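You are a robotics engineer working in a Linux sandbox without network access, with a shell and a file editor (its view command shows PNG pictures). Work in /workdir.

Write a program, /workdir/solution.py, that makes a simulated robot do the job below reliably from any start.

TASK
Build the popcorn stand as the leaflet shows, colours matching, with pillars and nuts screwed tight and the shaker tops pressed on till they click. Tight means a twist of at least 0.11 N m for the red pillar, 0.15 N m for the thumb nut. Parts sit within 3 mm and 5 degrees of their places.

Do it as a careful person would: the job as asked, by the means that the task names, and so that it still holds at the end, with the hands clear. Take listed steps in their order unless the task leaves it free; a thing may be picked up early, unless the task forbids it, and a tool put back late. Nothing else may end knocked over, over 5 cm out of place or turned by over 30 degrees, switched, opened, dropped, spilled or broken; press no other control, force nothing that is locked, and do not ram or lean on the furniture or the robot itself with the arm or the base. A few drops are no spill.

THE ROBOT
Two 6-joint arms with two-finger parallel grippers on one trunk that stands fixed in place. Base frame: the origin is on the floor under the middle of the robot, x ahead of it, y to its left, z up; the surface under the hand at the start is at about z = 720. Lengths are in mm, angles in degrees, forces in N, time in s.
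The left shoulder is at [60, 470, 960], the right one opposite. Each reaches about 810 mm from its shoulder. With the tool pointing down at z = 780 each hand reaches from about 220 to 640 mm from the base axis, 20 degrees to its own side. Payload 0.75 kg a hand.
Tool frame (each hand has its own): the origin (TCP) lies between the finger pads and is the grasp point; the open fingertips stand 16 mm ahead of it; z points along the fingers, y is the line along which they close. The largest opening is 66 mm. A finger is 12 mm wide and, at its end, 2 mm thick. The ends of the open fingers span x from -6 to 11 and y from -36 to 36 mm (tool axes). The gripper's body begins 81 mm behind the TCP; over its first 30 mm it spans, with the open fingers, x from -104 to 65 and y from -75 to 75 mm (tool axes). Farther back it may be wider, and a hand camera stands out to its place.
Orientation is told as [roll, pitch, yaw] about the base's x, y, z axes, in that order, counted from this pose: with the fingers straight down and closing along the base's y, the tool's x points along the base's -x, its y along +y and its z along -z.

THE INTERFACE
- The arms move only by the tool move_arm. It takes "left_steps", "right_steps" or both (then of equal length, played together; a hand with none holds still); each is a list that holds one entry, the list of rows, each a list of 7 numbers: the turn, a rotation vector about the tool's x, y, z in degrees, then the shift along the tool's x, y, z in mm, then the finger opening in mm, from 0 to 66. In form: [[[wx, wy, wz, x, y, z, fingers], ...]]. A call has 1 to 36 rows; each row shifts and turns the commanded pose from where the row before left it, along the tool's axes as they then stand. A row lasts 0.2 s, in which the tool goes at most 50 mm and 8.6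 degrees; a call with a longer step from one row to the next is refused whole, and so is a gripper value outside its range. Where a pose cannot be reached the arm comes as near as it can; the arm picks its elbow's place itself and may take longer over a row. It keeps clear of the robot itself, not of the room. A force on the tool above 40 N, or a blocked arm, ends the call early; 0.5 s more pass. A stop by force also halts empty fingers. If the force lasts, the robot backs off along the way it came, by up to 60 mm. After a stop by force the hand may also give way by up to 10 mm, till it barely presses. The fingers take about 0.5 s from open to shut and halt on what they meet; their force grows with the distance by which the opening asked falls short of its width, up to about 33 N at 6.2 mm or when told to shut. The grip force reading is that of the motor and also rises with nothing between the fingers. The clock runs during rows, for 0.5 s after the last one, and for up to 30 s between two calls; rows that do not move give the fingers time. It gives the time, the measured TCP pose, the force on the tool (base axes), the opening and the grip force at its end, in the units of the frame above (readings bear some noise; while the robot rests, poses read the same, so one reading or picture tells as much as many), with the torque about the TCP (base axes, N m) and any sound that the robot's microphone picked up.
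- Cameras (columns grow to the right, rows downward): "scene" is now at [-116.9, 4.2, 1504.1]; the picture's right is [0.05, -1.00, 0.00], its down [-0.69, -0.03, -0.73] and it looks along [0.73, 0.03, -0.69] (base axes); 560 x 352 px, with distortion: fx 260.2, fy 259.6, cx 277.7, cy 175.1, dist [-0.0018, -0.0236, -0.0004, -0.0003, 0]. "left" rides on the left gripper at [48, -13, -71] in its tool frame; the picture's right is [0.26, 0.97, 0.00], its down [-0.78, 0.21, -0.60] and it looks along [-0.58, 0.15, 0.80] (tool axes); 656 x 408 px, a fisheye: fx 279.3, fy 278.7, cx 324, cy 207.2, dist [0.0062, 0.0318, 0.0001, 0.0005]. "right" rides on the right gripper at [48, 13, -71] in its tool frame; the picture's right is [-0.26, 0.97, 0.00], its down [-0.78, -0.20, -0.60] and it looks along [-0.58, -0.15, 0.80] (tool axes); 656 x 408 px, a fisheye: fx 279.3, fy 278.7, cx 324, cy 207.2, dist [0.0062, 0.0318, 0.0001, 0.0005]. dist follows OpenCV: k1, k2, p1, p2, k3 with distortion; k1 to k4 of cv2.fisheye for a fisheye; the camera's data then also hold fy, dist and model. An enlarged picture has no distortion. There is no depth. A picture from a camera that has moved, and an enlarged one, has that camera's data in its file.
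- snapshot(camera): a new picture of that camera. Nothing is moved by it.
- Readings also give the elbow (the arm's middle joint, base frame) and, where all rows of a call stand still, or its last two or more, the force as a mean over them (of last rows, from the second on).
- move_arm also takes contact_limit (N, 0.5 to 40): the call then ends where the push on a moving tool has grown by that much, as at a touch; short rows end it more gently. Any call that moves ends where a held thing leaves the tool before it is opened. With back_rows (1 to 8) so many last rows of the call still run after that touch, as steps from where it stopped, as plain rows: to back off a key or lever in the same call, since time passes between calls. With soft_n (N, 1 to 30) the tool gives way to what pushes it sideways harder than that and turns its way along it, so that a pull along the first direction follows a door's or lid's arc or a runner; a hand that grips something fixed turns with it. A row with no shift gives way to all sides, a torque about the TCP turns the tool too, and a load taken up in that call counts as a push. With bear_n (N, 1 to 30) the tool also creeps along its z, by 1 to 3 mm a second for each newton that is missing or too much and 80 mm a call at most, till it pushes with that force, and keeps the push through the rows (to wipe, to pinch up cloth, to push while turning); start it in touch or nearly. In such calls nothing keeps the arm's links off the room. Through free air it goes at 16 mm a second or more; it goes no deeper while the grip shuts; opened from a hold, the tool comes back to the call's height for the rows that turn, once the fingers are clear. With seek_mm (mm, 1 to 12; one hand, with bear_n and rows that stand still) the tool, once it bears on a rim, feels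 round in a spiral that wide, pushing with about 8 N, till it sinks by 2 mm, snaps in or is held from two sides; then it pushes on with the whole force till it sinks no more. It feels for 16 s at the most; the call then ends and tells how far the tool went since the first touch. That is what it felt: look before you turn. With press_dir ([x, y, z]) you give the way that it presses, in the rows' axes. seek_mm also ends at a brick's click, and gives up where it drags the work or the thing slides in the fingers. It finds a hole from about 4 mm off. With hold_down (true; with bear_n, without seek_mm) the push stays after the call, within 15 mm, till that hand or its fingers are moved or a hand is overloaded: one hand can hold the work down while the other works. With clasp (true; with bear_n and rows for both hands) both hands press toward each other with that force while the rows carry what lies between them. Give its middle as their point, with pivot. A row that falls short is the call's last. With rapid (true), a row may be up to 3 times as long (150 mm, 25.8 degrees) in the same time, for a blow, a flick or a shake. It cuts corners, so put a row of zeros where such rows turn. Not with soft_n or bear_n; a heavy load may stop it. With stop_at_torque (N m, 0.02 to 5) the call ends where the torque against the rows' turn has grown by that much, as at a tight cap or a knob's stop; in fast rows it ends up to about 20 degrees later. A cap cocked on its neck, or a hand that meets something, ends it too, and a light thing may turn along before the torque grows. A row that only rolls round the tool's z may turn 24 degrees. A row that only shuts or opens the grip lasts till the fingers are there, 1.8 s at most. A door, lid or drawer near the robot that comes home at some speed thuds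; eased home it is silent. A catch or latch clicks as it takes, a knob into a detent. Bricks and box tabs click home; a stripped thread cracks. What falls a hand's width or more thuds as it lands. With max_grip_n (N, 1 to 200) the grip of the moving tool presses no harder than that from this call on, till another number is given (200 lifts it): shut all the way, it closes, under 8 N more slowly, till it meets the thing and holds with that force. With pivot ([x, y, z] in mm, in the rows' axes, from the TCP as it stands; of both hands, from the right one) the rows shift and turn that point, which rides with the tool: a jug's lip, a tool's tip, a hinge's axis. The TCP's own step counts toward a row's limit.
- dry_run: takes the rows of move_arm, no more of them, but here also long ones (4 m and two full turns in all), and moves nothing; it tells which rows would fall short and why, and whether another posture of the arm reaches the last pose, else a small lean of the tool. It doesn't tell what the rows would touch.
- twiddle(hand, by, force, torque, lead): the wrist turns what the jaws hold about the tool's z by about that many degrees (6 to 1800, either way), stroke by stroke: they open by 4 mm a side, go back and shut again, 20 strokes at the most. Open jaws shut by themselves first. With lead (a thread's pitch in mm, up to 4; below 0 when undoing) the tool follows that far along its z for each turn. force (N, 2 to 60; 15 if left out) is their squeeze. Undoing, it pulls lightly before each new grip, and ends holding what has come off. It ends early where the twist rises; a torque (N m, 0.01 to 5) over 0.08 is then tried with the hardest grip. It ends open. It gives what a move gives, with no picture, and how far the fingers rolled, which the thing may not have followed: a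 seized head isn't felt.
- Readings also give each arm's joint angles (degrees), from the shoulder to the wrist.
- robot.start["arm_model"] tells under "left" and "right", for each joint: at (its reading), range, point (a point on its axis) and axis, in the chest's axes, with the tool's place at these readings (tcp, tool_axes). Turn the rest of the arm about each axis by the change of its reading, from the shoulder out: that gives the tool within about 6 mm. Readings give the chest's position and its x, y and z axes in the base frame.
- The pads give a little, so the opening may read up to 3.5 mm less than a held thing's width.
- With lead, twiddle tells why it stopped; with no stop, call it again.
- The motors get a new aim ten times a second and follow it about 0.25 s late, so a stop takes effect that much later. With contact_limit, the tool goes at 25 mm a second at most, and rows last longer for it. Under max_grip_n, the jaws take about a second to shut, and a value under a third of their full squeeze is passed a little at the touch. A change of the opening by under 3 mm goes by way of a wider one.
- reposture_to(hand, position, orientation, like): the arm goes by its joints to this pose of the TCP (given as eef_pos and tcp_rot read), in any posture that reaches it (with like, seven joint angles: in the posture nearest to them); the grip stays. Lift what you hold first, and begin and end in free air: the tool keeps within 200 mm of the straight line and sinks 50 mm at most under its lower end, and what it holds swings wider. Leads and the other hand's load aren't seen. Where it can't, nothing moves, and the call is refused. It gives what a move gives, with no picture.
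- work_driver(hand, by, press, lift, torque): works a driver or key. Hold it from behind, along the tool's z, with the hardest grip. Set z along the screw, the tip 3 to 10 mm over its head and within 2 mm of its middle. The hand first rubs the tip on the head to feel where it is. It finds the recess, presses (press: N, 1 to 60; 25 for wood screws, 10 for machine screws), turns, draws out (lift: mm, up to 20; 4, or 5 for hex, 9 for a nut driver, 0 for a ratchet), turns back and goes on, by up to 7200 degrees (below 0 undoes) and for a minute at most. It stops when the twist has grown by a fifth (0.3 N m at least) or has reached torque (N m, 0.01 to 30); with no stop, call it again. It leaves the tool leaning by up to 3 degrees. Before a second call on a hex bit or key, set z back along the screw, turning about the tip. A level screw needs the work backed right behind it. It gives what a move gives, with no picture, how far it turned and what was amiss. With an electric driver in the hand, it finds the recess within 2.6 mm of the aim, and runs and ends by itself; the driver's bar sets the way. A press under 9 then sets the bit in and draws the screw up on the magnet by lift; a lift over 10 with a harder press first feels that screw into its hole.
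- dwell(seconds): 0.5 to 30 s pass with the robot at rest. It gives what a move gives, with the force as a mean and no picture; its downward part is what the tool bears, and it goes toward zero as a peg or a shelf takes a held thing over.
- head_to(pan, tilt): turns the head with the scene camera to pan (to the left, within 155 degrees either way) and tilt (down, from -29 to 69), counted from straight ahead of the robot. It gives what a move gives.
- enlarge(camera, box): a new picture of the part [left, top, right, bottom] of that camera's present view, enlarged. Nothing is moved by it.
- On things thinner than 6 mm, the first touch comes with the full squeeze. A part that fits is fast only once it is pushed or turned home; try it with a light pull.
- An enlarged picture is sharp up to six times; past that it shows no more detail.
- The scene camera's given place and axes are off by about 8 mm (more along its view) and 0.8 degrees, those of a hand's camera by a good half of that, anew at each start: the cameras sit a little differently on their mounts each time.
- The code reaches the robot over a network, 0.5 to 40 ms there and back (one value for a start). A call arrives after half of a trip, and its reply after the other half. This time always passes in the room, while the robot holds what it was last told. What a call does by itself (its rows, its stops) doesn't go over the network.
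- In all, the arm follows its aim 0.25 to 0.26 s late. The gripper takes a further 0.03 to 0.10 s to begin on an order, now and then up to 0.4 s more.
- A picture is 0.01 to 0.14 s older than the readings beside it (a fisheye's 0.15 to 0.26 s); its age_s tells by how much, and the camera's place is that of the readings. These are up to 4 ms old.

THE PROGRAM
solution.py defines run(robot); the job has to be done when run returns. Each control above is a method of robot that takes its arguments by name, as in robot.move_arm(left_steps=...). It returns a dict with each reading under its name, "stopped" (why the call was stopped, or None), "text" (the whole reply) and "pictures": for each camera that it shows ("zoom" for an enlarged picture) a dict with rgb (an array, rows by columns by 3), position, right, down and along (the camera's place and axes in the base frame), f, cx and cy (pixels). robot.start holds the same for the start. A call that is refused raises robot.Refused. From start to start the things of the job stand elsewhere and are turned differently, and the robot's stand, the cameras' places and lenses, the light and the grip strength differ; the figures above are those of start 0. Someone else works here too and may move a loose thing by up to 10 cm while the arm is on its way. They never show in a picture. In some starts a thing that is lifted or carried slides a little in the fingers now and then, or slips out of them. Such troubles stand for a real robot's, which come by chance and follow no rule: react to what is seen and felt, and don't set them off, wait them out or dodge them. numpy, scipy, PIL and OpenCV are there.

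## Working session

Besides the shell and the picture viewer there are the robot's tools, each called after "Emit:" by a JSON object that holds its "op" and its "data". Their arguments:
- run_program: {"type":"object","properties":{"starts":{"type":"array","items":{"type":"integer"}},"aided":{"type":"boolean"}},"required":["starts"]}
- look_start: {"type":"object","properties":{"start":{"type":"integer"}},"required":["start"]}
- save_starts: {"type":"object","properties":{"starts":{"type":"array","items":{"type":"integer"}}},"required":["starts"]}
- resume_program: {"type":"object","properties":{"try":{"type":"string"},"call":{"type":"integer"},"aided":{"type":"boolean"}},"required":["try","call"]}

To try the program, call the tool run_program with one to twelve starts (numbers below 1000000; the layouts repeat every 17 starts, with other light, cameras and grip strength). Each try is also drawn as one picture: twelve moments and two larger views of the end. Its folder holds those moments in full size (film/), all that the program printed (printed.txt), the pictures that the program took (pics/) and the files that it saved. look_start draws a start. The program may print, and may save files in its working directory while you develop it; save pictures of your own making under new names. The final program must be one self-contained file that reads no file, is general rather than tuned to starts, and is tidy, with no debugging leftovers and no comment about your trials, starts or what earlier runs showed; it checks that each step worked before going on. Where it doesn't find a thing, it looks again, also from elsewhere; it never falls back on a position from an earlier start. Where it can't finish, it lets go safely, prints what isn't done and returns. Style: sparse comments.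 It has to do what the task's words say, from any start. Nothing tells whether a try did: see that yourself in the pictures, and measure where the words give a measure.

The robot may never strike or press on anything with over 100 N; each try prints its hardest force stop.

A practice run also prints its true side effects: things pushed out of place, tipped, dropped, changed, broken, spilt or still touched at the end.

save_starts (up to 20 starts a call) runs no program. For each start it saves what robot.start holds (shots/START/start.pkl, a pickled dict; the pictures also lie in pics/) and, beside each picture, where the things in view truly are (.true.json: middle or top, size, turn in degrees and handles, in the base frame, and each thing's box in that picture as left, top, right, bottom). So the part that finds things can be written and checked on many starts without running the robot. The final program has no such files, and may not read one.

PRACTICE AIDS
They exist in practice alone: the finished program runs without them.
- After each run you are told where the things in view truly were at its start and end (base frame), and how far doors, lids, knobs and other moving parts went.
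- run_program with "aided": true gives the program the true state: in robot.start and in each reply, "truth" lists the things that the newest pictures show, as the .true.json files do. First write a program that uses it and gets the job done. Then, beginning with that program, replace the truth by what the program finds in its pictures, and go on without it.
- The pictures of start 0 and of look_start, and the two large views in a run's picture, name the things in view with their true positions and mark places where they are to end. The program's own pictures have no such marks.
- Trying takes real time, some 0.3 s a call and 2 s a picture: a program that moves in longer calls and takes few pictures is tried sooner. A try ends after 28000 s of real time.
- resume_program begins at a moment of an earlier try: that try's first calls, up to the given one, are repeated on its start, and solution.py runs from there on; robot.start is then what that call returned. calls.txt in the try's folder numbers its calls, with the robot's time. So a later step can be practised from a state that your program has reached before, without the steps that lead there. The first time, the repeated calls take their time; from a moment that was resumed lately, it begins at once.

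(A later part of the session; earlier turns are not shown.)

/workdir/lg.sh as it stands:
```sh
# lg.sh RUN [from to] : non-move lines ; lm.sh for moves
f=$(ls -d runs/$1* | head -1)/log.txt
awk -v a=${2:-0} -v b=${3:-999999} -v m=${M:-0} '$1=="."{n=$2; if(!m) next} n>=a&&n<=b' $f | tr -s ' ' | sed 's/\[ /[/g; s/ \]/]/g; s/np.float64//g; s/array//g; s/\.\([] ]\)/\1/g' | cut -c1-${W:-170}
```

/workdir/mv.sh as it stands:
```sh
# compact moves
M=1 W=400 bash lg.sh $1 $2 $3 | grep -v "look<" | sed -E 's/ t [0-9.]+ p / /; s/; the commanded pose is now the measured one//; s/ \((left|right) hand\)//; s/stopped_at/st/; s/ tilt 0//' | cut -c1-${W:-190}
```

```bash
cd /workdir && cp -r src src_bak_050 && for s in 1071 1072 1073 1076 1080 1081 1083 1084 1085 1074; do echo -n "$s "; grep "on seat sign\|doubtful\|stroke \[" runs/050_start$s/log.txt | tr -s ' ' | sed 's/stroke.*T/T/; s/on seat sign.*\]/lean/' | tr '\n' ';' | cut -c1-300; echo " free: $(grep -c 'fit.*work_free' runs/050_start$s/log.txt) inserts $(grep -c '^  insert' runs/050_start$s/log.txt)"; done; W=150 bash mv.sh 050_start1080 328 400 | grep -v "lower<"
```

```text
1071  T 1.8; T 2.0; T 1.9; T 2.4; lean 0.1; lean 0.5; doubtful set();
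 free: 3 inserts 15
1072  T 2.5; T 2.6; T 2.8; T 2.7; lean 5.6; lean 5.6; lean 2.7; lean 3.9; lean 3.6; lean 1.1; doubtful {'sign'}; lean 3.4; lean 0.5;
 free: 3 inserts 16
1073  T 2.8; T 2.4; T 2.5; T 2.0; lean 0.2; lean 0.3; doubtful set();
 free: 3 inserts 15
1076  T 2.9; T 2.7; T 2.3; T 2.6; lean 0.5; lean 0.5; doubtful set();
 free: 3 inserts 15
1080  T 2.5; T 2.4; T 2.3; T 2.6; lean 0.5; lean 0.4; doubtful set();
 free: 3 inserts 15
1081  T 2.6; T 2.1; T 2.5; T 2.4; lean 0.2; lean 0.3; doubtful set();
 free: 3 inserts 15
1083  T 2.2; T 2.0; T 1.9; T 2.5; lean 0.3; lean 0.6; doubtful set();
 free: 3 inserts 15
1084  T 2.5; T 2.4; T 2.6; T 2.4; lean 0.4; lean 0.1; doubtful set();
 free: 3 inserts 15
1085  T 2.5; T 2.5; T 2.5; T 2.4; lean 0.2; lean 0.0; doubtful set();
 free: 3 inserts 15
1074  T 2.6; T 2.4; T 2.5; T 2.6; lean 0.4; lean 0.4; doubtful set();
 free: 3 inserts 15
  328 l roll<tighten 1 [335.3 93.5 774] z [0.1 0] q6 -126 F [0.7 -1.4 3.6] T [0.1 0.17 0.22] w 23.8 22.4 
  329 l roll<tighten 1 [335.4 93.8 774] z [0 0] q6 -121 F [-1 -0.3 3.4] T [-0.12 0.03 0.31] w 23.8 22.0 
  330 l roll<tighten 1 [335.7 94.1 773.9] z [0.1 -0] q6 -116 F [1 0.5 3.9] T [0.06 -0.04 0.17] w 23.8 21.7 
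  331 l roll<tighten 1 [335.9 94.1 773.7] z [0.2 -0] q6 -111 F [1.6 -3.4 5] T [0.15 0.16 0.27] w 23.8 22.0 
  332 l roll<tighten 1 [336.3 94.4 773.6] z [0.1 -0.1] q6 -106 F [0.9 -1 4.1] T [0.07 -0.05 0.22] w 23.8 22.4 
  333 l roll<tighten 1 [336.4 94.4 773.5] z [0.2 -0.2] q6 -102 F [2.7 -3.5 6.5] T [0.16 0.22 0.33] w 23.8 22.2 
  334 l roll<tighten 1 [336.9 94.9 773.3] z [0.1 -0] q6 -96 F [-0.3 1.1 1.7] T [-0.01 0.11 0.3] w 23.8 22.0 
 stroke [13 21 31 16 26 21 33 30] T 2.5
  335 l let_go<screw 1 [337 94.9 773.3] z [0 -0.1] q6 -96 F [-2.4 3.4 -2.8] T [-0.14 -0.23 0.1] w 23.8 22.3 
  336 l fingers<let_go 2 [337.3 95.2 773.4] z [0.1 0] q6 -95 F [0.4 -0.8 0] T [0.01 0.11 0.04] w 35.6 0.2 
  337 l withdraw<screw 6 [336.2 94.5 825.9] z [0.2 -0.2] q6 -95 F [0.9 -1 -5] T [-0.19 -0.17 -0.03] w 35.6 0.1 
STEP 337 t 448.8 real 420 mount right pillar
  338 l travel<park 15 [249.8 433.7 1083.2] z [0.6 0] q6 -13 F [4.3 -1.3 2.9] T [-0.02 -0.24 -0.01] w 35.6 0.0 
  339 r travel<go 14 [338.5 -46.9 920.7] z [-19 5.2] q6 62 F [-7.2 -8 0.3] T [-0.18 0.06 0.1] w 66.0 0.0 
 fit 341 spot base 0.80 d [0.7 -1 0] r [-0.1 -0.1 0.1] 
 spot 341 base 0.80 [313.6 -26.7 730] 
  342 r travel<park 15 [249.9 -430.4 1080] z [0.1 0.1] q6 12 F [4.6 1.5 3] T [0.15 -0.16 0.02] w 66.0 0.1 
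  343 l travel<go 13 [375.6 240.8 861.7] z [-1.9 19.4] q6 30 F [-4.5 5.1 0.9] T [0.16 0.15 0.13] w 65.7 0.0 
 fit 345 spot right pillar 0.51 d [-2.4 1.7 -1.7] r [0 0 -1.9] 
 spot 345 right pillar 0.51 [362.6 263.4 731.1] tilt 91 
 fit 345 spot left nut 0.96 d [-1.7 1.6 -1] r [-0.2 -0 -0] 
 spot 345 left nut 0.96 [447.8 234.3 738.1] 
 shift right pillar ('left', (6.4), ([261., -137., 771]), 0)
  346 l travel<go 18 [328.8 268.6 794.4] z [24.8 -1.6] q6 77 F [0.2 -1.1 3] T [0.16 -0.11 0.17] w 65.7 0.1 
 fit 349 grip right pillar 0.72 d [0.7 -2.9 -2.9] r [-0 -0.6 1.8] 
  350 l slide<grip 3 [330.4 267.5 785.4] z [25 -1.5] q6 72 F [-3.4 4 3.5] T [0.18 -0.05 0.17] w 65.7 0.0 {'left hand out of reach, approached as far a
SETBACK 350 left hand out of reach, approached as far as the arm can
STEP 350 t 472.7 real 437 mount right pillar
  351 l travel<park 30 [254.6 430 1079.9] z [0.9 -1.1] q6 -13 F [0 -0.3 -5] T [0.06 -0.25 -0.06] w 65.7 0.1 
  353 r travel<go 14 [330.9 -53 917.4] z [-16.6 11.9] q6 82 F [-6 -6.7 0.3] T [-0.15 0.05 0.11] w 66.0 0.0 
 fit 355 spot base 0.83 d [0.2 -0.1 0.2] r [0.1 -0.1 -0.1] 
 spot 355 base 0.83 [313.9 -26.9 730.2] 
  356 r travel<park 15 [249.6 -429.5 1081.5] z [0.5 0.3] q6 12 F [4 2.1 2.1] T [0.1 -0.13 0.02] w 66.0 0.1 
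  358 l travel<go 9 [370.3 290.7 860.8] z [-14 -12.6] q6 -45 F [-5.9 2 1.5] T [0.07 0.18 -0.08] w 65.7 0.0 
 fit 360 spot right pillar 0.51 d [-0.7 0 -1.4] r [0 -0 -0.3] 
 spot 360 right pillar 0.51 [361.9 263.4 731.4] tilt 91 
 shift right pillar ('left', (6.9), ([261., -137., 771]), 0)
  361 l travel<go 33 [328.5 266.9 798.4] z [25.3 -2.7] q6 76 F [3.7 -4.2 -4.4] T [0.17 -0.06 0.18] w 65.7 0.1 
 fit 363 grip right pillar 0.61 d [1.4 -2.8 -2.2] r [-0 -0.5 1.6] 
  364 l slide<grip 3 [345 262.9 760.9] z [25.2 -1.5] q6 60 F [-3.9 1.7 4.1] T [0.18 -0.14 0.14] w 65.7 0.2 
 fit 367 grip right pillar 0.68 d [-0.3 0.3 -0.9] r [-0 -0.4 0.6] 
  368 l fingers<grip 2 [346.7 261.3 761.2] z [25.4 -2] q6 59 F [-1.6 2 0.9] T [-0.01 0 -0.08] w 45.5 0.1 
  369 l slide<grip 4 [357.9 261.9 737.9] z [25.6 -1.5] q6 48 F [-4.7 3.9 7.8] T [0.08 0.09 0.12] w 45.9 0.2 
  370 l settle<grip 1 [359 260.2 738.3] z [26.1 -2] q6 45 F [-2.9 1.4 4] T [-0.04 0.15 -0.01] w 45.5 0.0 
  371 l settle<grip 1 [359 260.4 738.1] z [26.2 -1.8] q6 46 F [-1.4 0.3 1.4] T [-0.08 0.07 -0.07] w 45.5 0.0 
  372 l settle<grip 1 [359 260.4 738.1] z [26.2 -1.8] q6 46 F [-1.9 1.2 1.8] T [-0.03 0.09 -0.05] w 45.5 0.1 
  373 l settle<grip 1 [359.1 260.6 738.1] z [26.2 -1.8] q6 45 F [-3.2 1.4 5.9] T [-0.06 0.19 -0.02] w 45.5 0.1 
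  374 l fingers<grip 2 [360.9 264.5 738] z [26.2 -1.2] q6 46 F [-1.6 1.8 2.4] T [-0.07 0.02 -0.09] w 29.4 0.0 stopped in row 1: the force on the tool 
  375 l fingers<grip 2 [361.2 266.2 737.9] z [26.2 -0.9] q6 46 F [-2.9 3.4 4.4] T [-0.12 0.01 -0.15] w 44.6 0.1 
SETBACK 375 the fingers did not shut on the right pillar
  376 l let_go<recover 1 [362.6 265.3 738.6] z [26.4 -1.2] q6 45 F [2.2 -1.9 -4.4] T [-0.09 0.16 0.01] w 45.5 0.0 
  377 l fingers<let_go 2 [363.1 265.6 738.9] z [26.5 -1.2] q6 45 F [-0.4 -1.1 -4] T [0.09 -0.15 -0.02] w 56.4 0.0 
  379 l withdraw<recover 6 [336.2 265.6 788.5] z [26.2 -1.2] q6 67 F [4.1 -4 -5.4] T [-0.15 0.06 -0.15] w 56.4 0.0 
STEP 379 t 516.5 real 465 mount right pillar
  381 l travel<park 30 [249.9 430.1 1081.2] z [0.6 0.1] q6 -14 F [0.8 0.1 -4.1] T [0.03 -0.26 -0.02] w 56.4 0.0 
  383 r travel<go 14 [318.2 -60.5 915.6] z [-13.7 11.2] q6 69 F [-4.8 -6.1 -0.2] T [-0.19 0.08 0.08] w 66.0 0.1 
 fit 385 spot base 0.80 d [-0 0 -0.1] r [-0.1 -0.1 -0] 
 spot 385 base 0.80 [313.8 -26.8 729.9] 
  386 r travel<park 14 [250.4 -431.3 1083.4] z [0.6 0.1] q6 12 F [4.9 1.1 3.1] T [0.12 -0.15 -0.04] w 66.0 0.1 
  387 l travel<go 9 [374.9 289 858.4] z [-16.1 -11.6] q6 -44 F [-5.1 1.2 1.2] T [0.08 0.2 -0.09] w 65.3 0.0 
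 fit 389 spot right pillar 0.61 d [-0.7 1.7 -0.9] r [-0 -0 0.9] 
 spot 389 right pillar 0.61 [362.3 262.5 728.7] tilt 92 
 shift right pillar ('left', (4.6), ([261., -137., 771]), 0)
  390 l travel<go 17 [315.4 268.1 786.4] z [38.1 -1.1] q6 -156 F [-1.5 3 4.5] T [-0.03 0.18 0.01] w 65.3 0.1 
 fit 393 grip right pillar 0.72 d [4.7 0 -2] r [0 0.8 -0.2] 
 fit 393 spot left nut 0.93 d [4.3 -0.9 -0.5] r [0 -0.1 -0] 
 spot 393 left nut 0.93 [452.1 233.3 738.6] tilt 1 
  394 l slide<grip 3 [342.2 264.7 762.3] z [37.4 -1.3] q6 -160 F [-3.3 2.7 3.4] T [0.03 -0.22 0.12] w 65.3 0.1 
  395 l settle<grip 1 [343.4 263 761.9] z [37.6 -1.9] q6 -162 F [-1.9 2.2 3.7] T [-0.05 0.25 0.06] w 65.3 0.0 
 fit 397 grip right pillar 0.73 d [-0.1 0.1 0] r [0 0.4 -0] 
  398 l fingers<grip 2 [343.7 264 762.1] z [37.6 -1.4] q6 -161 F [-2.3 3.1 0.5] T [-0.02 -0.18 -0.07] w 45.5 0.1 
  399 l slide<grip 4 [364.6 264.7 741.7] z [37.4 -1.5] q6 -164 F [-3.2 2.6 5.2] T [0 -0.06 0.05] w 45.5 0.1 
  400 l settle<grip 1 [364.7 263.8 740.5] z [37.3 -1.7] q6 -165 F [-4.7 5 9.7] T [-0.03 0.18 -0.05] w 45.2 0.1 
```

```bash
cd /workdir && bash lg.sh 050_start1081 1190 1300 | grep -v "base\|spot red\|spot yellow" ; echo; bash lg.sh 050_start1080 1360 1425 | grep -v "base"; echo;  bash lg.sh 050_start1083 600 625| grep -v "base"; echo;  bash lg.sh 050_start1076 1055 1115| grep -v "base"
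```

```text
 fit 1195 on_seat red shaker 0.88 d [0.6 0.3 0.3] r [-0.2 0.1 -0] 
 on seat red shaker 0.88 [0.63 0.32 0.33] 0.2
STEP 1195 t 1467.5 real 1493 mount blue top
 fit 1198 spot blue top 0.93 d [-0.2 -0.8 0.4] r [22.9 -3.9 -0.3] 
 spot 1198 blue top 0.93 [558.5 -443 736.5] tilt 8 
 fit 1201 grip blue top 0.89 d [-0 0.7 -0.9] r [3.1 -15.6 0] 
SETBACK 1201 the blue top has to be taken another way
STEP 1201 t 1476.4 real 1502 mount blue top
 fit 1208 grip blue top 0.73 d [0.6 2.4 -1.1] r [-5.3 -14.4 -0] 
 fit 1212 grip blue top 0.57 d [0.3 -0.2 -1.5] r [-2 2.5 -0.4] 
SETBACK 1212 the blue top has to be taken another way
STEP 1212 t 1489.5 real 1515 mount blue top
 fit 1220 grip blue top 0.57 d [0.1 0.1 0.1] r [-11.8 -13.9 -0.3] 
 fit 1225 grip blue top 0.38 d [1.1 -2 -0.3] r [-32.7 -3.1 -3.8] 
SETBACK 1225 the blue top has to be taken another way
STEP 1225 t 1503.8 real 1528 mount blue top
 shift blue top ('right', (1.7), ([490., -275., 737]), 0)
 fit 1233 grip blue top 0.21 d [-0.8 -0.6 -0.1] r [-22.6 -17.8 -1.4] 
SETBACK 1233 the blue top is no longer where it was
STEP 1233 t 1520.0 real 1542 mount blue top
 spot 1241 blue top 0.69 [559.9 -441.9 728.9] tilt 12 
 spot 1241 red top 0.78 [461.3 -395.5 737.4] tilt 0 
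 fit 1245 spot blue top 0.81 d [-0.2 -1 1.4] r [6.5 0.6 -0.8] 
 spot 1245 blue top 0.81 [559.7 -442.9 733.3] tilt 6 
 spot 1245 red top 0.95 [461.1 -395.5 737] tilt 0 
 fit 1251 grip blue top 0.73 d [0.6 1.8 -0.1] r [-11.5 -0.5 -0] 
 spot 1251 red top 0.91 [460.8 -396 736.5] tilt 1 
 fit 1255 grip blue top 0.61 d [-0.1 -0.3 -0.9] r [-0.6 -1.2 -0] 
 fit 1261 check_hold blue top 0.27 d [0.3 -0.5 1.6] r [-2.7 0 -0.1] 
 fit 1261 check_hold blue top 0.97 d [0.4 -1.2 2.4] r [37.7 -0.3 1.7] 
 fit 1264 check_hold blue top 0.90 d [-0 0.2 -0.1] r [-0.2 0 0] 
SETBACK 1264 the blue top has swung round in the fingers
 fit 1268 check_hold blue top 0.96 d [0 -0.2 0.3] r [0.2 0.1 0] 
 spot 1268 yellow top 0.79 [331.9 -363.7 726.5] tilt 1 
STEP 1275 t 1578.2 real 1608 mount blue top
 fit 1282 spot blue top 0.99 d [0.8 1.5 -2.1] r [0.2 0.1 -0] 
 spot 1282 blue top 0.99 [446.3 -288.3 740.2] tilt 1 
 spot 1282 red top 0.84 [458.8 -398.4 737.4] tilt 0 
 fit 1285 grip blue top 0.96 d [-0.7 0.2 -2.8] r [-0.9 -0.4 0] 
 spot 1285 yellow top 0.82 [333.4 -364 726.6] tilt 1 
 fit 1290 grip blue top 0.96 d [-0 0.2 -0.7] r [-0.8 -0.6 0] 
 fit 1296 check_hold blue top 0.95 d [0.3 -1.4 -0] r [-0.2 -0.2 0] 
 fit 1299 check_hold blue top 0.90 d [-0.1 0 -0.1] r [-0 -0.3 0] 
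 fit 1299 sight blue shaker 0.82 d [0.4 0.3 0.2] r [0.1 -0 -0] 

 fit 1362 sight yellow shaker 0.78 d [0.1 0.9 0] r [0 0 -0] 
 fit 1362 on_seat yellow top 0.88 d [-0.1 -0.5 1] r [0 0.2 -0] 
 on seat yellow top 0.88 [-0.09 -0.48 0.97] 0.0
STEP 1362 t 1617.0 real 1682 mount red top
 fit 1365 spot red top 0.87 d [-1.9 -2.2 1.1] r [10.8 -14.5 1.1] 
 spot 1365 red top 0.87 [397.7 -305.3 737.9] tilt 7 
 fit 1368 grip red top 0.76 d [1.8 2.4 -0.6] r [-8.9 -0.4 0] 
 fit 1371 grip red top 0.60 d [-0.4 -0.9 -1.1] r [-9 6.7 -0.2] 
SETBACK 1371 the red top has to be taken another way
STEP 1371 t 1627.4 real 1693 mount red top
 fit 1378 grip red top 0.82 d [-2.1 0.5 1.6] r [11.6 -1.7 0.6] 
 fit 1382 grip red top 0.74 d [0.4 -0.1 -2.1] r [5.4 -5.9 -0.5] 
 fit 1391 check_hold red top 0.58 d [0.2 0.4 0.7] r [4.3 -1.6 0.3] 
 fit 1391 check_hold red top 0.89 d [-0.1 0.7 -0.8] r [19.9 -7.5 1.6] 
 fit 1395 check_hold red top 0.92 d [0.3 -0.1 0.8] r [-0 -0 0] 
SETBACK 1395 the red top has swung round in the fingers
 fit 1399 check_hold red top 0.91 d [0.1 0 0.1] r [0.2 -0 -0] 
STEP 1407 t 1675.6 real 1740 mount red top
 fit 1414 spot red top 1.00 d [0.6 -3.6 0.7] r [0.3 -0 -0] 
 spot 1414 red top 1.00 [446.8 -353.8 741] tilt 0 
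 fit 1418 grip red top 0.89 d [0.1 -0.4 -1.6] r [0.1 0 0] 
 fit 1421 grip red top 0.92 d [-0.2 0.4 -1.4] r [0.5 0.4 0] 

 fit 607 check_hold right nut 0.99 d [-0.1 -0.6 1.2] r [-0.5 -0.1 -0] 
 fit 610 check_hold right nut 0.54 d [-0.2 0.6 -0.8] r [-0 -0 0] 
 fit 610 check_hold right nut 0.98 d [-0.4 0.6 -2] r [-19.6 -3.3 -0.1] 
 fit 610 spot yellow top 0.69 d [-0.8 -0.6 -1.1] r [-0.2 -0.3 0] 
 spot 610 yellow top 0.69 [624.4 -110.7 727.3] tilt 1 
SETBACK 611 a place is out of reach
 fit 615 check_hold right nut 0.98 d [-0.1 -0.1 -0.1] r [-0.1 -0.1 0] 
STEP 624 t 813.0 real 767 mount right nut

 fit 1059 grip blue shaker 0.74 d [0.3 0.5 -1.9] r [-1.8 -0.2 -0.7] 
 fit 1062 grip blue shaker 0.77 d [-0 -0 -0.2] r [-0.4 -0 -0.2] 
 fit 1075 check_hold blue shaker 0.21 d [0.1 -1.7 1.2] r [-1.4 -0.1 -0.1] 
 fit 1075 check_hold blue shaker 0.29 d [0.1 1.5 -13.3] r [-62.1 -5.7 -0.3] 
SETBACK 1075 the blue shaker is not in the hand as it should be
 fit 1079 check_hold blue shaker 0.15 d [-0.2 -0.4 0] r [-0.1 0.2 0] 
 fit 1079 check_hold blue shaker 0.47 d [-3.6 -1.5 -15.4] r [-28.4 49.3 0] 
 fit 1079 spot blue top 0.92 d [1 0 -1.1] r [0.1 -0.1 -0] 
 spot 1079 blue top 0.92 [421.2 -574.8 726.9] tilt 0 
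STEP 1086 t 1325.2 real 1323 mount blue shaker
 fit 1093 spot blue shaker 0.71 d [3.4 4.7 -5.2] r [-0.3 0.5 0.4] 
 spot 1093 blue shaker 0.71 [465.6 -452.4 753.5] tilt 90 
 fit 1093 spot blue top 0.67 d [-0.4 -0.1 -0.9] r [-0.2 0 -0] 
 spot 1093 blue top 0.69 [420.8 -575 727.1] tilt 0 
 shift blue shaker ('right', (2.4), ([460., -470., 762]), 0)
 fit 1097 grip blue shaker 0.79 d [0.8 -2.6 -4.9] r [-0.4 0.8 0.1] 
 fit 1097 spot red shaker 0.74 d [0.4 -0.2 0.9] r [-1.6 1 0] 
 spot 1097 red shaker 0.74 [440 -299.9 760] tilt 0 
 fit 1101 grip blue shaker 0.74 d [0.4 0.3 -0.7] r [0.1 -0.2 0.8] 
 fit 1110 check_hold blue shaker 0.87 d [-0.2 0.1 0.9] r [0.3 -0.5 0.1] 
 fit 1113 check_hold blue shaker 0.81 d [0.1 -0 -0.1] r [0 -0.1 -0] 
 fit 1113 spot red top 0.78 d [-4.2 -2 -1.1] r [0.3 -0.9 -0] 
 spot 1113 red top 0.78 [292.3 -444.2 727.2] tilt 1 
```

```bash
cd /workdir && ls && wc -l src/* && diff -r src src_bak_050 && echo same
```

```text
build.py
crops.py
ed.py
fitcam.py
fitkin.py
hist.py
lay.py
lg.sh
lib.py
lint.py
maps.py
mock.py
mock2.py
mockall.sh
mont.py
mv.sh
pics
plane.py
rect.py
runs
shots
sm.py
solution.py
src
src_bak_035
src_bak_036
src_bak_039
src_bak_040
src_bak_041
src_bak_042
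src_bak_043
src_bak_050
start0
t1.py
t2.py
t3.py
t4.py
t5.py
t6.py
t7.py
tbear.py
tcal.py
tcal2.py
tcal3.py
tcol.py
tcol2.py
tcol3.py
tcol4.py
tdrift.py
tfind.py
tfind2.py
tik.py
tj.py
tmem.py
tn.py
tnear.py
tp.py
tplate.py
tq.py
tq2.py
tseat.py
tshape.py
tshape2.py
tsign.py
tspot.py
ttop.py
turn.py
tw.py
v
why.py
   360 src/a_arm.py
   277 src/b_shapes.py
    63 src/base0.py
   470 src/c_vision.py
   298 src/d_plan.py
    89 src/dbg.py
   372 src/e_handle.py
   411 src/f_build.py
   117 src/lab.py
    61 src/lab2.py
  2518 total
same
```

```bash
cd /workdir && cat src/e_handle.py
```

```text
# ---------------------------------------------------------------- handling

SEEN = 0.42


class Handler(Planner):
    """Looks at things, takes them and puts them down."""

    def __init__(self, robot):
        super().__init__([Arm(robot, 'left'), Arm(robot, 'right')])
        self.robot = robot
        self.pan, self.scene_error = 0, np.zeros(6)
        self.sure, self.fresh, self.astray, self.takers = set(), set(), set(), {}

    def go(self, arm, q, margin=28.0):
        self.park(self.arms[arm is self.left])
        self.travel(arm, q, margin)

    def travel(self, arm, q, margin=28.0):
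        if arm.adrift or (abs(arm.lag()) - FRICTION).max() > 1:
            arm.anchor()
        self.move(arm, self.route(arm, q, margin))

    def move(self, arm, path):
        last = path[-2] if len(path) > 1 else arm.q
        if not arm.follow(np.vstack([path[:-1], 0.3 * last + 0.7 * path[-1], path[-1]])):
            raise Setback(arm.stopped)

    @staticmethod
    def rest_place(arm):
        return vec(250, 430 * arm.sign, 1080)

    def parked(self, arm):
        return norm(arm.p - self.rest_place(arm)) < 40

    def park(self, arm):
        if not self.parked(arm):
            self.travel(arm, arm.inverse(self.rest_place(arm), DOWN))

    def look(self, arm):
        """A picture of the hand camera, taken when the arm has come to rest."""
        for _ in range(4):
            before = arm.raw
            arm.send([arm.aim])
            if abs(arm.raw - before).max() < 0.15:
                break
        view = hand_view(arm, self.robot.snapshot(camera=arm.side)['pictures'][arm.side])
        log_view(view, arm)
        return view

    def look_at(self, arm, target, count, distance, slant=0, axis=Z):
        """Yields pictures of a place, at about that slant to an axis and each from another side."""
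        q, eyes = self.viewpoints(arm, target, distance, distance + 90, 0.4, 25)
        ways = unit(eyes - target)
        arm.opening = arm.opening if arm.held else OPEN
        cost = abs(between(ways, axis) - slant) / 20 + norm(eyes - target) / 60
        for _ in range(count):
            i = (cost + abs(q - arm.q).max(1) / 90).argmin()
            self.go(arm, q[i])
            yield self.look(arm)
            cost += np.maximum(30 - between(ways, ways[i]), 0) / 5

    def survey(self):
        """A view of the whole table from the scene camera."""
        for arm in self.arms:
            self.park(arm)
        self.robot.head_to(pan=self.pan, tilt=45)
        self.robot.dwell(seconds=0.5)

        def camera(picture):
            return Camera(picture, picture['position'] + self.scene_error[:3],
                          rot(self.scene_error[3:]) @ camera_axes(picture))

        def starts(values, size, limit):
            low, high = max(values.min(), 0), min(values.max(), limit)
            return np.linspace(low, high - size, int((high - low) / (0.92 * size)) + 1)

        whole = camera(self.robot.snapshot(camera='scene')['pictures']['scene'])
        u, v = whole.project(grid(*np.linspace(*AREA, 20).T, [TABLE, TABLE + 90])).T
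        high = int(0.55 * np.ptp(v))
        wide, zooms = int(1.6 * high), []
        for top in starts(v, high, whole.size[1]):
            for left in starts(u[abs(v - top - high / 2) < high / 2], wide, whole.size[0]):
                box = [int(left), int(top), int(left) + wide, int(top) + high]
                reply = self.robot.enlarge(camera='scene', box=box)
                zooms.append(camera(reply['pictures']['zoom']))
        top = overhead(zooms)
        log_view(top, None)
        return top

    def nearest_arm(self, place):
        return self.left if place[1] > 0 else self.right

    def lose(self, thing):
        self.parts[thing.name] = thing
        self.things.pop(thing.name, None)
        self.sure.discard(thing.name)

    def assembly(self, thing):
        """A thing as one shape with all that is mounted on it, and the things round it."""
        riders = sorted(self.mounted) if thing.shape is BASE else []
        known = self.others(thing.name, *riders)
        if not riders:
            return thing, known
        parts = [thing.within(thing.p, thing.R), *map(self.on_base, riders)]
        return Thing(thing.name, Stack(parts), thing.p, thing.R), known

    def spot(self, views, name, centre=None, reach=0):
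        """Searches pictures for a part and notes it; tells whether it was there."""
        thing = self.last_seen(name)
        whole, known = self.assembly(thing)
        flat = isinstance(thing.shape, Plate)
        # Plates are sought widely, because their holes repeat.
        area = AREA if centre is None else centre[:2] + np.c_[[-1, 1]] * max(reach, 120 * flat)
        found, score = thing, 0
        if flat or name in self.things:
            found, score = self.refit(views, thing, leeway(thing, known, 4), 150)
            score *= max(may_be(found, view) * min(2 * shown(found, view, known), 1)
                         for view in views)
        if score < (0.64 if flat else 0.75):
            other = (find_flat if flat else find_round)(views, whole, known, area)
            found, score = max((found, score), other, key=lambda f: f[1])
        found = thing.at(found.p, found.R)
        log_spot(self, views, thing, known, area, found, score)
        there = score > (0.55 if thing.shape is BASE or thing.shape is NUT and reach else SEEN)
        if there:
            self.note(unsunk(found, known))
        return there

    def loose(self, *but):
        return [thing for thing in self.others(*self.begun, *but) if isinstance(thing.shape, Round)]

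    def missing(self, view, things):
        """Loses the things that a picture should show and does not; tells if there were any."""
        count = len(self.things)
        for thing in things:
            if shown(thing, view, self.others(thing.name) + self.loads()) > 0.7:
                if not self.spot([view], thing.name, thing.middle, 24):
                    self.lose(thing)
        return len(self.things) < count

    def catch_up(self, *but):
        """Looks over the whole table for the loose parts, which someone may have moved."""
        top = self.survey()
        self.missing(top, self.loose(*but))
        for part in round_parts():
            if part.name not in {*self.things, *self.begun, *(load.name for load in self.loads())}:
                self.spot([top], part.name)
        return top

    def disturbed(self, view, thing):
        """Tells whether a neighbour of a thing has been moved, and if so finds it."""
        near = [old for old in self.loose(thing.name) if norm(old.middle - thing.middle) < 190]
        if not self.missing(view, near):
            return False
        self.catch_up(thing.name)
        return any(old.name not in self.things
                   or norm(self.things[old.name].middle - old.middle) > 10 for old in near)

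    def expect_calm(self, arm, view, thing):
        q = arm.q
        if self.disturbed(view, thing):
            raise Setback(f'something near the {thing.name} has been moved')
        if self.parked(arm):
            self.go(arm, q)

    def loads(self):
        return [arm.held.moved(arm.p, arm.R) for arm in self.arms if arm.held]

    def inspect(self, name, reach=24, count=1):
        """Takes a close look at a part where it was last, and at its neighbours."""
        thing = self.last_seen(name)
        slant = 28 if thing.shape in (TUB, SHAKER) else 0
        views = list(self.look_at(self.nearest_arm(thing.middle), thing.middle, count,
                                  170 + reach + thing.shape.size / 2, slant, thing.aspect))
        if not self.spot(views, name, thing.middle, reach):
            self.lose(thing)
            return False
        self.sure.add(name)
        self.disturbed(views[0], thing)
        return True

    def locate(self, name):
        """Makes sure where a part is, looking ever farther afield."""
        if name in self.sure or name in self.things and self.inspect(name):
            return self.things[name]
        if self.parts[name].p.any() and self.inspect(name, 130, 2) and self.inspect(name):
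            return self.things[name]
        if self.spot([self.catch_up()], name) and self.inspect(name):
            return self.things[name]
        places = grid((720, 540, 340), (420, 250, 50, -150, -330, -490), [TABLE])
        side = 1 if self.parts[name].shape in (PILLAR, NUT, SIGN, RACK) else -1
        for place in sorted(places, key=lambda place: side * place[1] < 0):
            with suppress(Setback):
                views = list(self.look_at(self.nearest_arm(place), place, 1, 290))
                if self.spot(views, name, place, 150) and self.inspect(name, count=2):
                    return self.things[name]
        raise Setback(f'the {name} is nowhere to be seen')

    def refit(self, views, thing, spread, tries=120, **options):
        """Fits a thing anew where it is thought to be."""
        whole, known = self.assembly(thing) if tries else (thing, self.others(thing.name))
        known = [other for other in known + self.loads() if other.name not in (thing.name, *FLOORS)]
        found, score = fit(whole, views, spread, known, tries=tries, **options)
        log_fit(self, views, thing, spread, known, dict(options, tries=tries), thing.at(found.p, found.R), score)
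        return thing.at(found.p, found.R), score

    def check_hold(self, arm, view, doubt=0.5):
        """Measures how the part lies in the fingers, allowing for a slide."""
        thing = arm.grasp.held.moved(arm.p, arm.R)
        rock = 3 if thing.shape in (RACK, TUB) else 0.4
        options = dict(frame=arm.R, pivot=arm.p + 8 * arm.R[:, 2])
        spread, slid = doubt * vec(1.2, 0.7, 1.2, rock, 2, rock), False
        found, score = self.refit([view], thing, spread, **options)
        if score < 0.8:
            other, better = self.refit([view], thing, (3, 0.7, 5, rock, 15, rock), 600, **options)
            if slid := better - score > 0.08 + norm(other.cloud - thing.cloud).max() / 100:
                found, score = other, better
        if score < 0.35:
            raise Setback(f'the {thing.name} is not in the hand as it should be')
        arm.held = found.within(arm.p, arm.R)
        if slid or doubt == 1:
            arm.grasp = arm.grasp._replace(held=arm.held)

    def check_way(self, way, thing):
        """Gives up a way to take a thing if it does not suit the thing as seen from close by."""
        _, arm, grasp, planned = way
        p, R = map(np.array, zip(*(tool_pose(grasp.held, t.p, t.R) for t in (planned, thing))))
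        before, now = gaps(arm, p, R, grasp.opening, self.others(thing.name))
        cramped = norm(rotvec(R[0].T @ R[1])) > 5 and now < min(before - 4, -1)
        if cramped or not arm.reaches(arm.inverse(p[1], R[1]), -2):
            self.note(unsunk(thing, self.others(thing.name)))
            self.fresh.add(thing.name)
            raise Setback(f'the {thing.name} has to be taken another way')

    def grip(self, way):
        """Goes to a thing, looks at it on the way in, and shuts the fingers on it."""
        _, arm, grasp, thing = way
        p, R = tool_pose(grasp.held, thing.p, thing.R)
        arm.opening, views = OPEN, []
        self.go(arm, arm.nearest(p - 65 * R[:, 2], R))
        for back, shift in ((30, 4), (0, 2)):
            views.append(self.look(arm))
            spread = leeway(thing, [] if thing.name in self.begun else self.others(), shift)
            found, _ = self.refit(views, thing, spread)
            if likeness(found, views[-1:], self.others(thing.name, *FLOORS)) < 0.3:
                self.lose(thing)
                self.astray.add(thing.name)
                raise Setback(f'the {thing.name} is no longer where it was')
            level = spread[3] <= 1 and thing.shape is not SIGN and found.tilt < 5
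            thing = found.at(found.p, swing(found.R[:, 2], Z) @ found.R) if level else found
            p, R = tool_pose(grasp.held, thing.p, thing.R)
            self.check_way(way, thing)
            if back:
                self.expect_calm(arm, views[0], thing)
                arm.slide(p - back * R[:, 2], R, 15)
                arm.settle(p - back * R[:, 2], R, 2, height=4, turn=2)
                if norm(p - back * R[:, 2] - arm.p) > 7:
                    raise Setback(f'the hand does not get to the {thing.name}')
        self.note(thing)
        self.sure.discard(thing.name)
        if isinstance(thing.shape, Round):
            p = p + Z * max(2.2 - self.headroom(arm, p[None], R[None], grasp)[0], 0)
        arm.fingers(grasp.opening, max_grip_n=grasp.force)
        arm.slide(p + Z, R, 8)
        arm.settle(p, R, 0.8, height=1.0, turn=1.5)
        if norm(arm.p - p) > 6.5:
            raise Setback(f'the fingers did not get round the {thing.name}')
        arm.fingers(0)
        if not -5 < arm.width - grasp.width < 3.5:
            arm.fingers(grasp.opening)
            raise Setback(f'the fingers did not shut on the {thing.name}')
        held = thing.within(arm.p, arm.R)
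        arm.held = grasp.held.at(grasp.held.p + (held.middle - grasp.held.middle) * [1, 0, 1])
        arm.grasp = grasp._replace(held=arm.held, width=arm.width)
        arm.slipped = False
        self.lose(thing)

    def take(self, way):
        self.grip(way)
        self.lift(way.arm)
        self.check_hold(way.arm, self.look(way.arm), 1)

    def lift(self, arm):
        self.move(arm, arm.nearest(arm.p + np.outer([2, 5, 9, 14, 20, 28, 38, 50], Z), arm.R))

    def still_holds(self, arm):
        return not arm.slipped and abs(arm.width - arm.grasp.width) < 8

    def release(self, arm, opening=None):
        """Opens the hand, notes where the part is, and backs away."""
        thing = arm.held.moved(arm.p, arm.R)
        arm.let_go(opening or arm.grasp.opening)
        arm.held = None
        self.note(thing)
        self.withdraw(arm)
        return thing

    def withdraw(self, arm):
        self.move(arm, arm.nearest(arm.p - np.outer([4, 10, 20, 35, 55], arm.R[:, 2]), arm.R))

    def put(self, arm, thing):
        """Sets the held thing down in the given pose, after a look at the place."""
        p, R = tool_pose(arm.held, thing.p, thing.R)
        self.go(arm, arm.rise(arm.nearest(p, R), p[2] + 95)[-1])
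        view = self.look(arm)
        with suppress(Setback):
            self.check_hold(arm, view)
        self.expect_calm(arm, view, thing)
        p, R = tool_pose(arm.held, thing.p, thing.R)
        self.go(arm, arm.nearest(p + 20 * Z, R))
        arm.slide(p + 4 * Z, R, 6)
        arm.lower(p - 2 * Z, R, push=4.5)
        self.release(arm)

    def set_aside(self, arm, taker):
        """Puts the held thing down at a free place, standing if possible, or back where it was."""
        held = arm.held
        as_held = arm.R @ held.R, range(0, 360, 30)
        turns = [] if held.shape is RACK else [*rests(held.shape), as_held]
        holds = [arm.grasp._replace(held=held.at(held.p, ry(lean) @ held.R)) for lean in (0, -3, 3)]
        for turn, user, hold in product(turns, (taker, arm), holds):
            if way := self.way_to_put(arm, hold, user, *turn):
                return self.put(arm, held.moved(*tool_pose(hold.held, way.thing.p, way.thing.R)))
        return self.put(arm, self.parts[held.name])

    def shift(self, name, taker, waiting=()):
        """Moves a part to a handier place, or else first whatever is in its way."""
        thing = self.locate(name)
        way = None if thing.shape is RACK else self.way_to_shift(thing, taker)
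        log('  shift', name, way and (way[0].arm.side, round(way[0].cost, 1), way[1].thing.middle.round(), round(way[1].thing.tilt)))
        if way:
            self.take(way[0])
            return self.set_aside(way[0].arm, taker)
        return self.make_room(thing, lambda skip: self.way_to_shift(thing, taker, skip), waiting)

    def make_room(self, thing, possible, waiting=()):
        """Moves away one of the neighbours without which something would be possible."""
        near = [other for other in self.others(thing.name, *waiting)
                if other.name in self.takers and other.name not in self.mounted
                and other.shape is not RACK and norm(other.middle - thing.middle) < 260]
        names = [other.name for other in sorted(near, key=lambda other: other.middle[0])]
        for skip in [*combinations(names, 1), *combinations(names, 2), names]:
            if skip and possible(skip):
                self.keep_out.append(self.things[skip[0]])
                try:
                    return self.shift(skip[0], self.takers[skip[0]], (thing.name, *waiting))
                finally:
                    self.keep_out.pop()
        self.sure.discard(thing.name)
        raise Setback(f'the {thing.name} cannot be reached')

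    def fetch(self, name, seat):
        """Brings a part into the hand that mounts it, held as is needed for that."""
        arm = self.takers[name]

        def ways(skip=()):
            return [way for way in self.ways_to_take([arm], thing, True, skip)
                    if self.way_to_mount(arm, way.grasp, seat)]

        for _ in range(6):
            thing = self.locate(name)
            found = ways()
            if found:
                return self.take(found[0])
            if isinstance(thing.shape, Round):
                self.shift(name, arm)
            else:
                self.make_room(thing, ways)
        raise Setback(f'the {name} cannot be taken')
```

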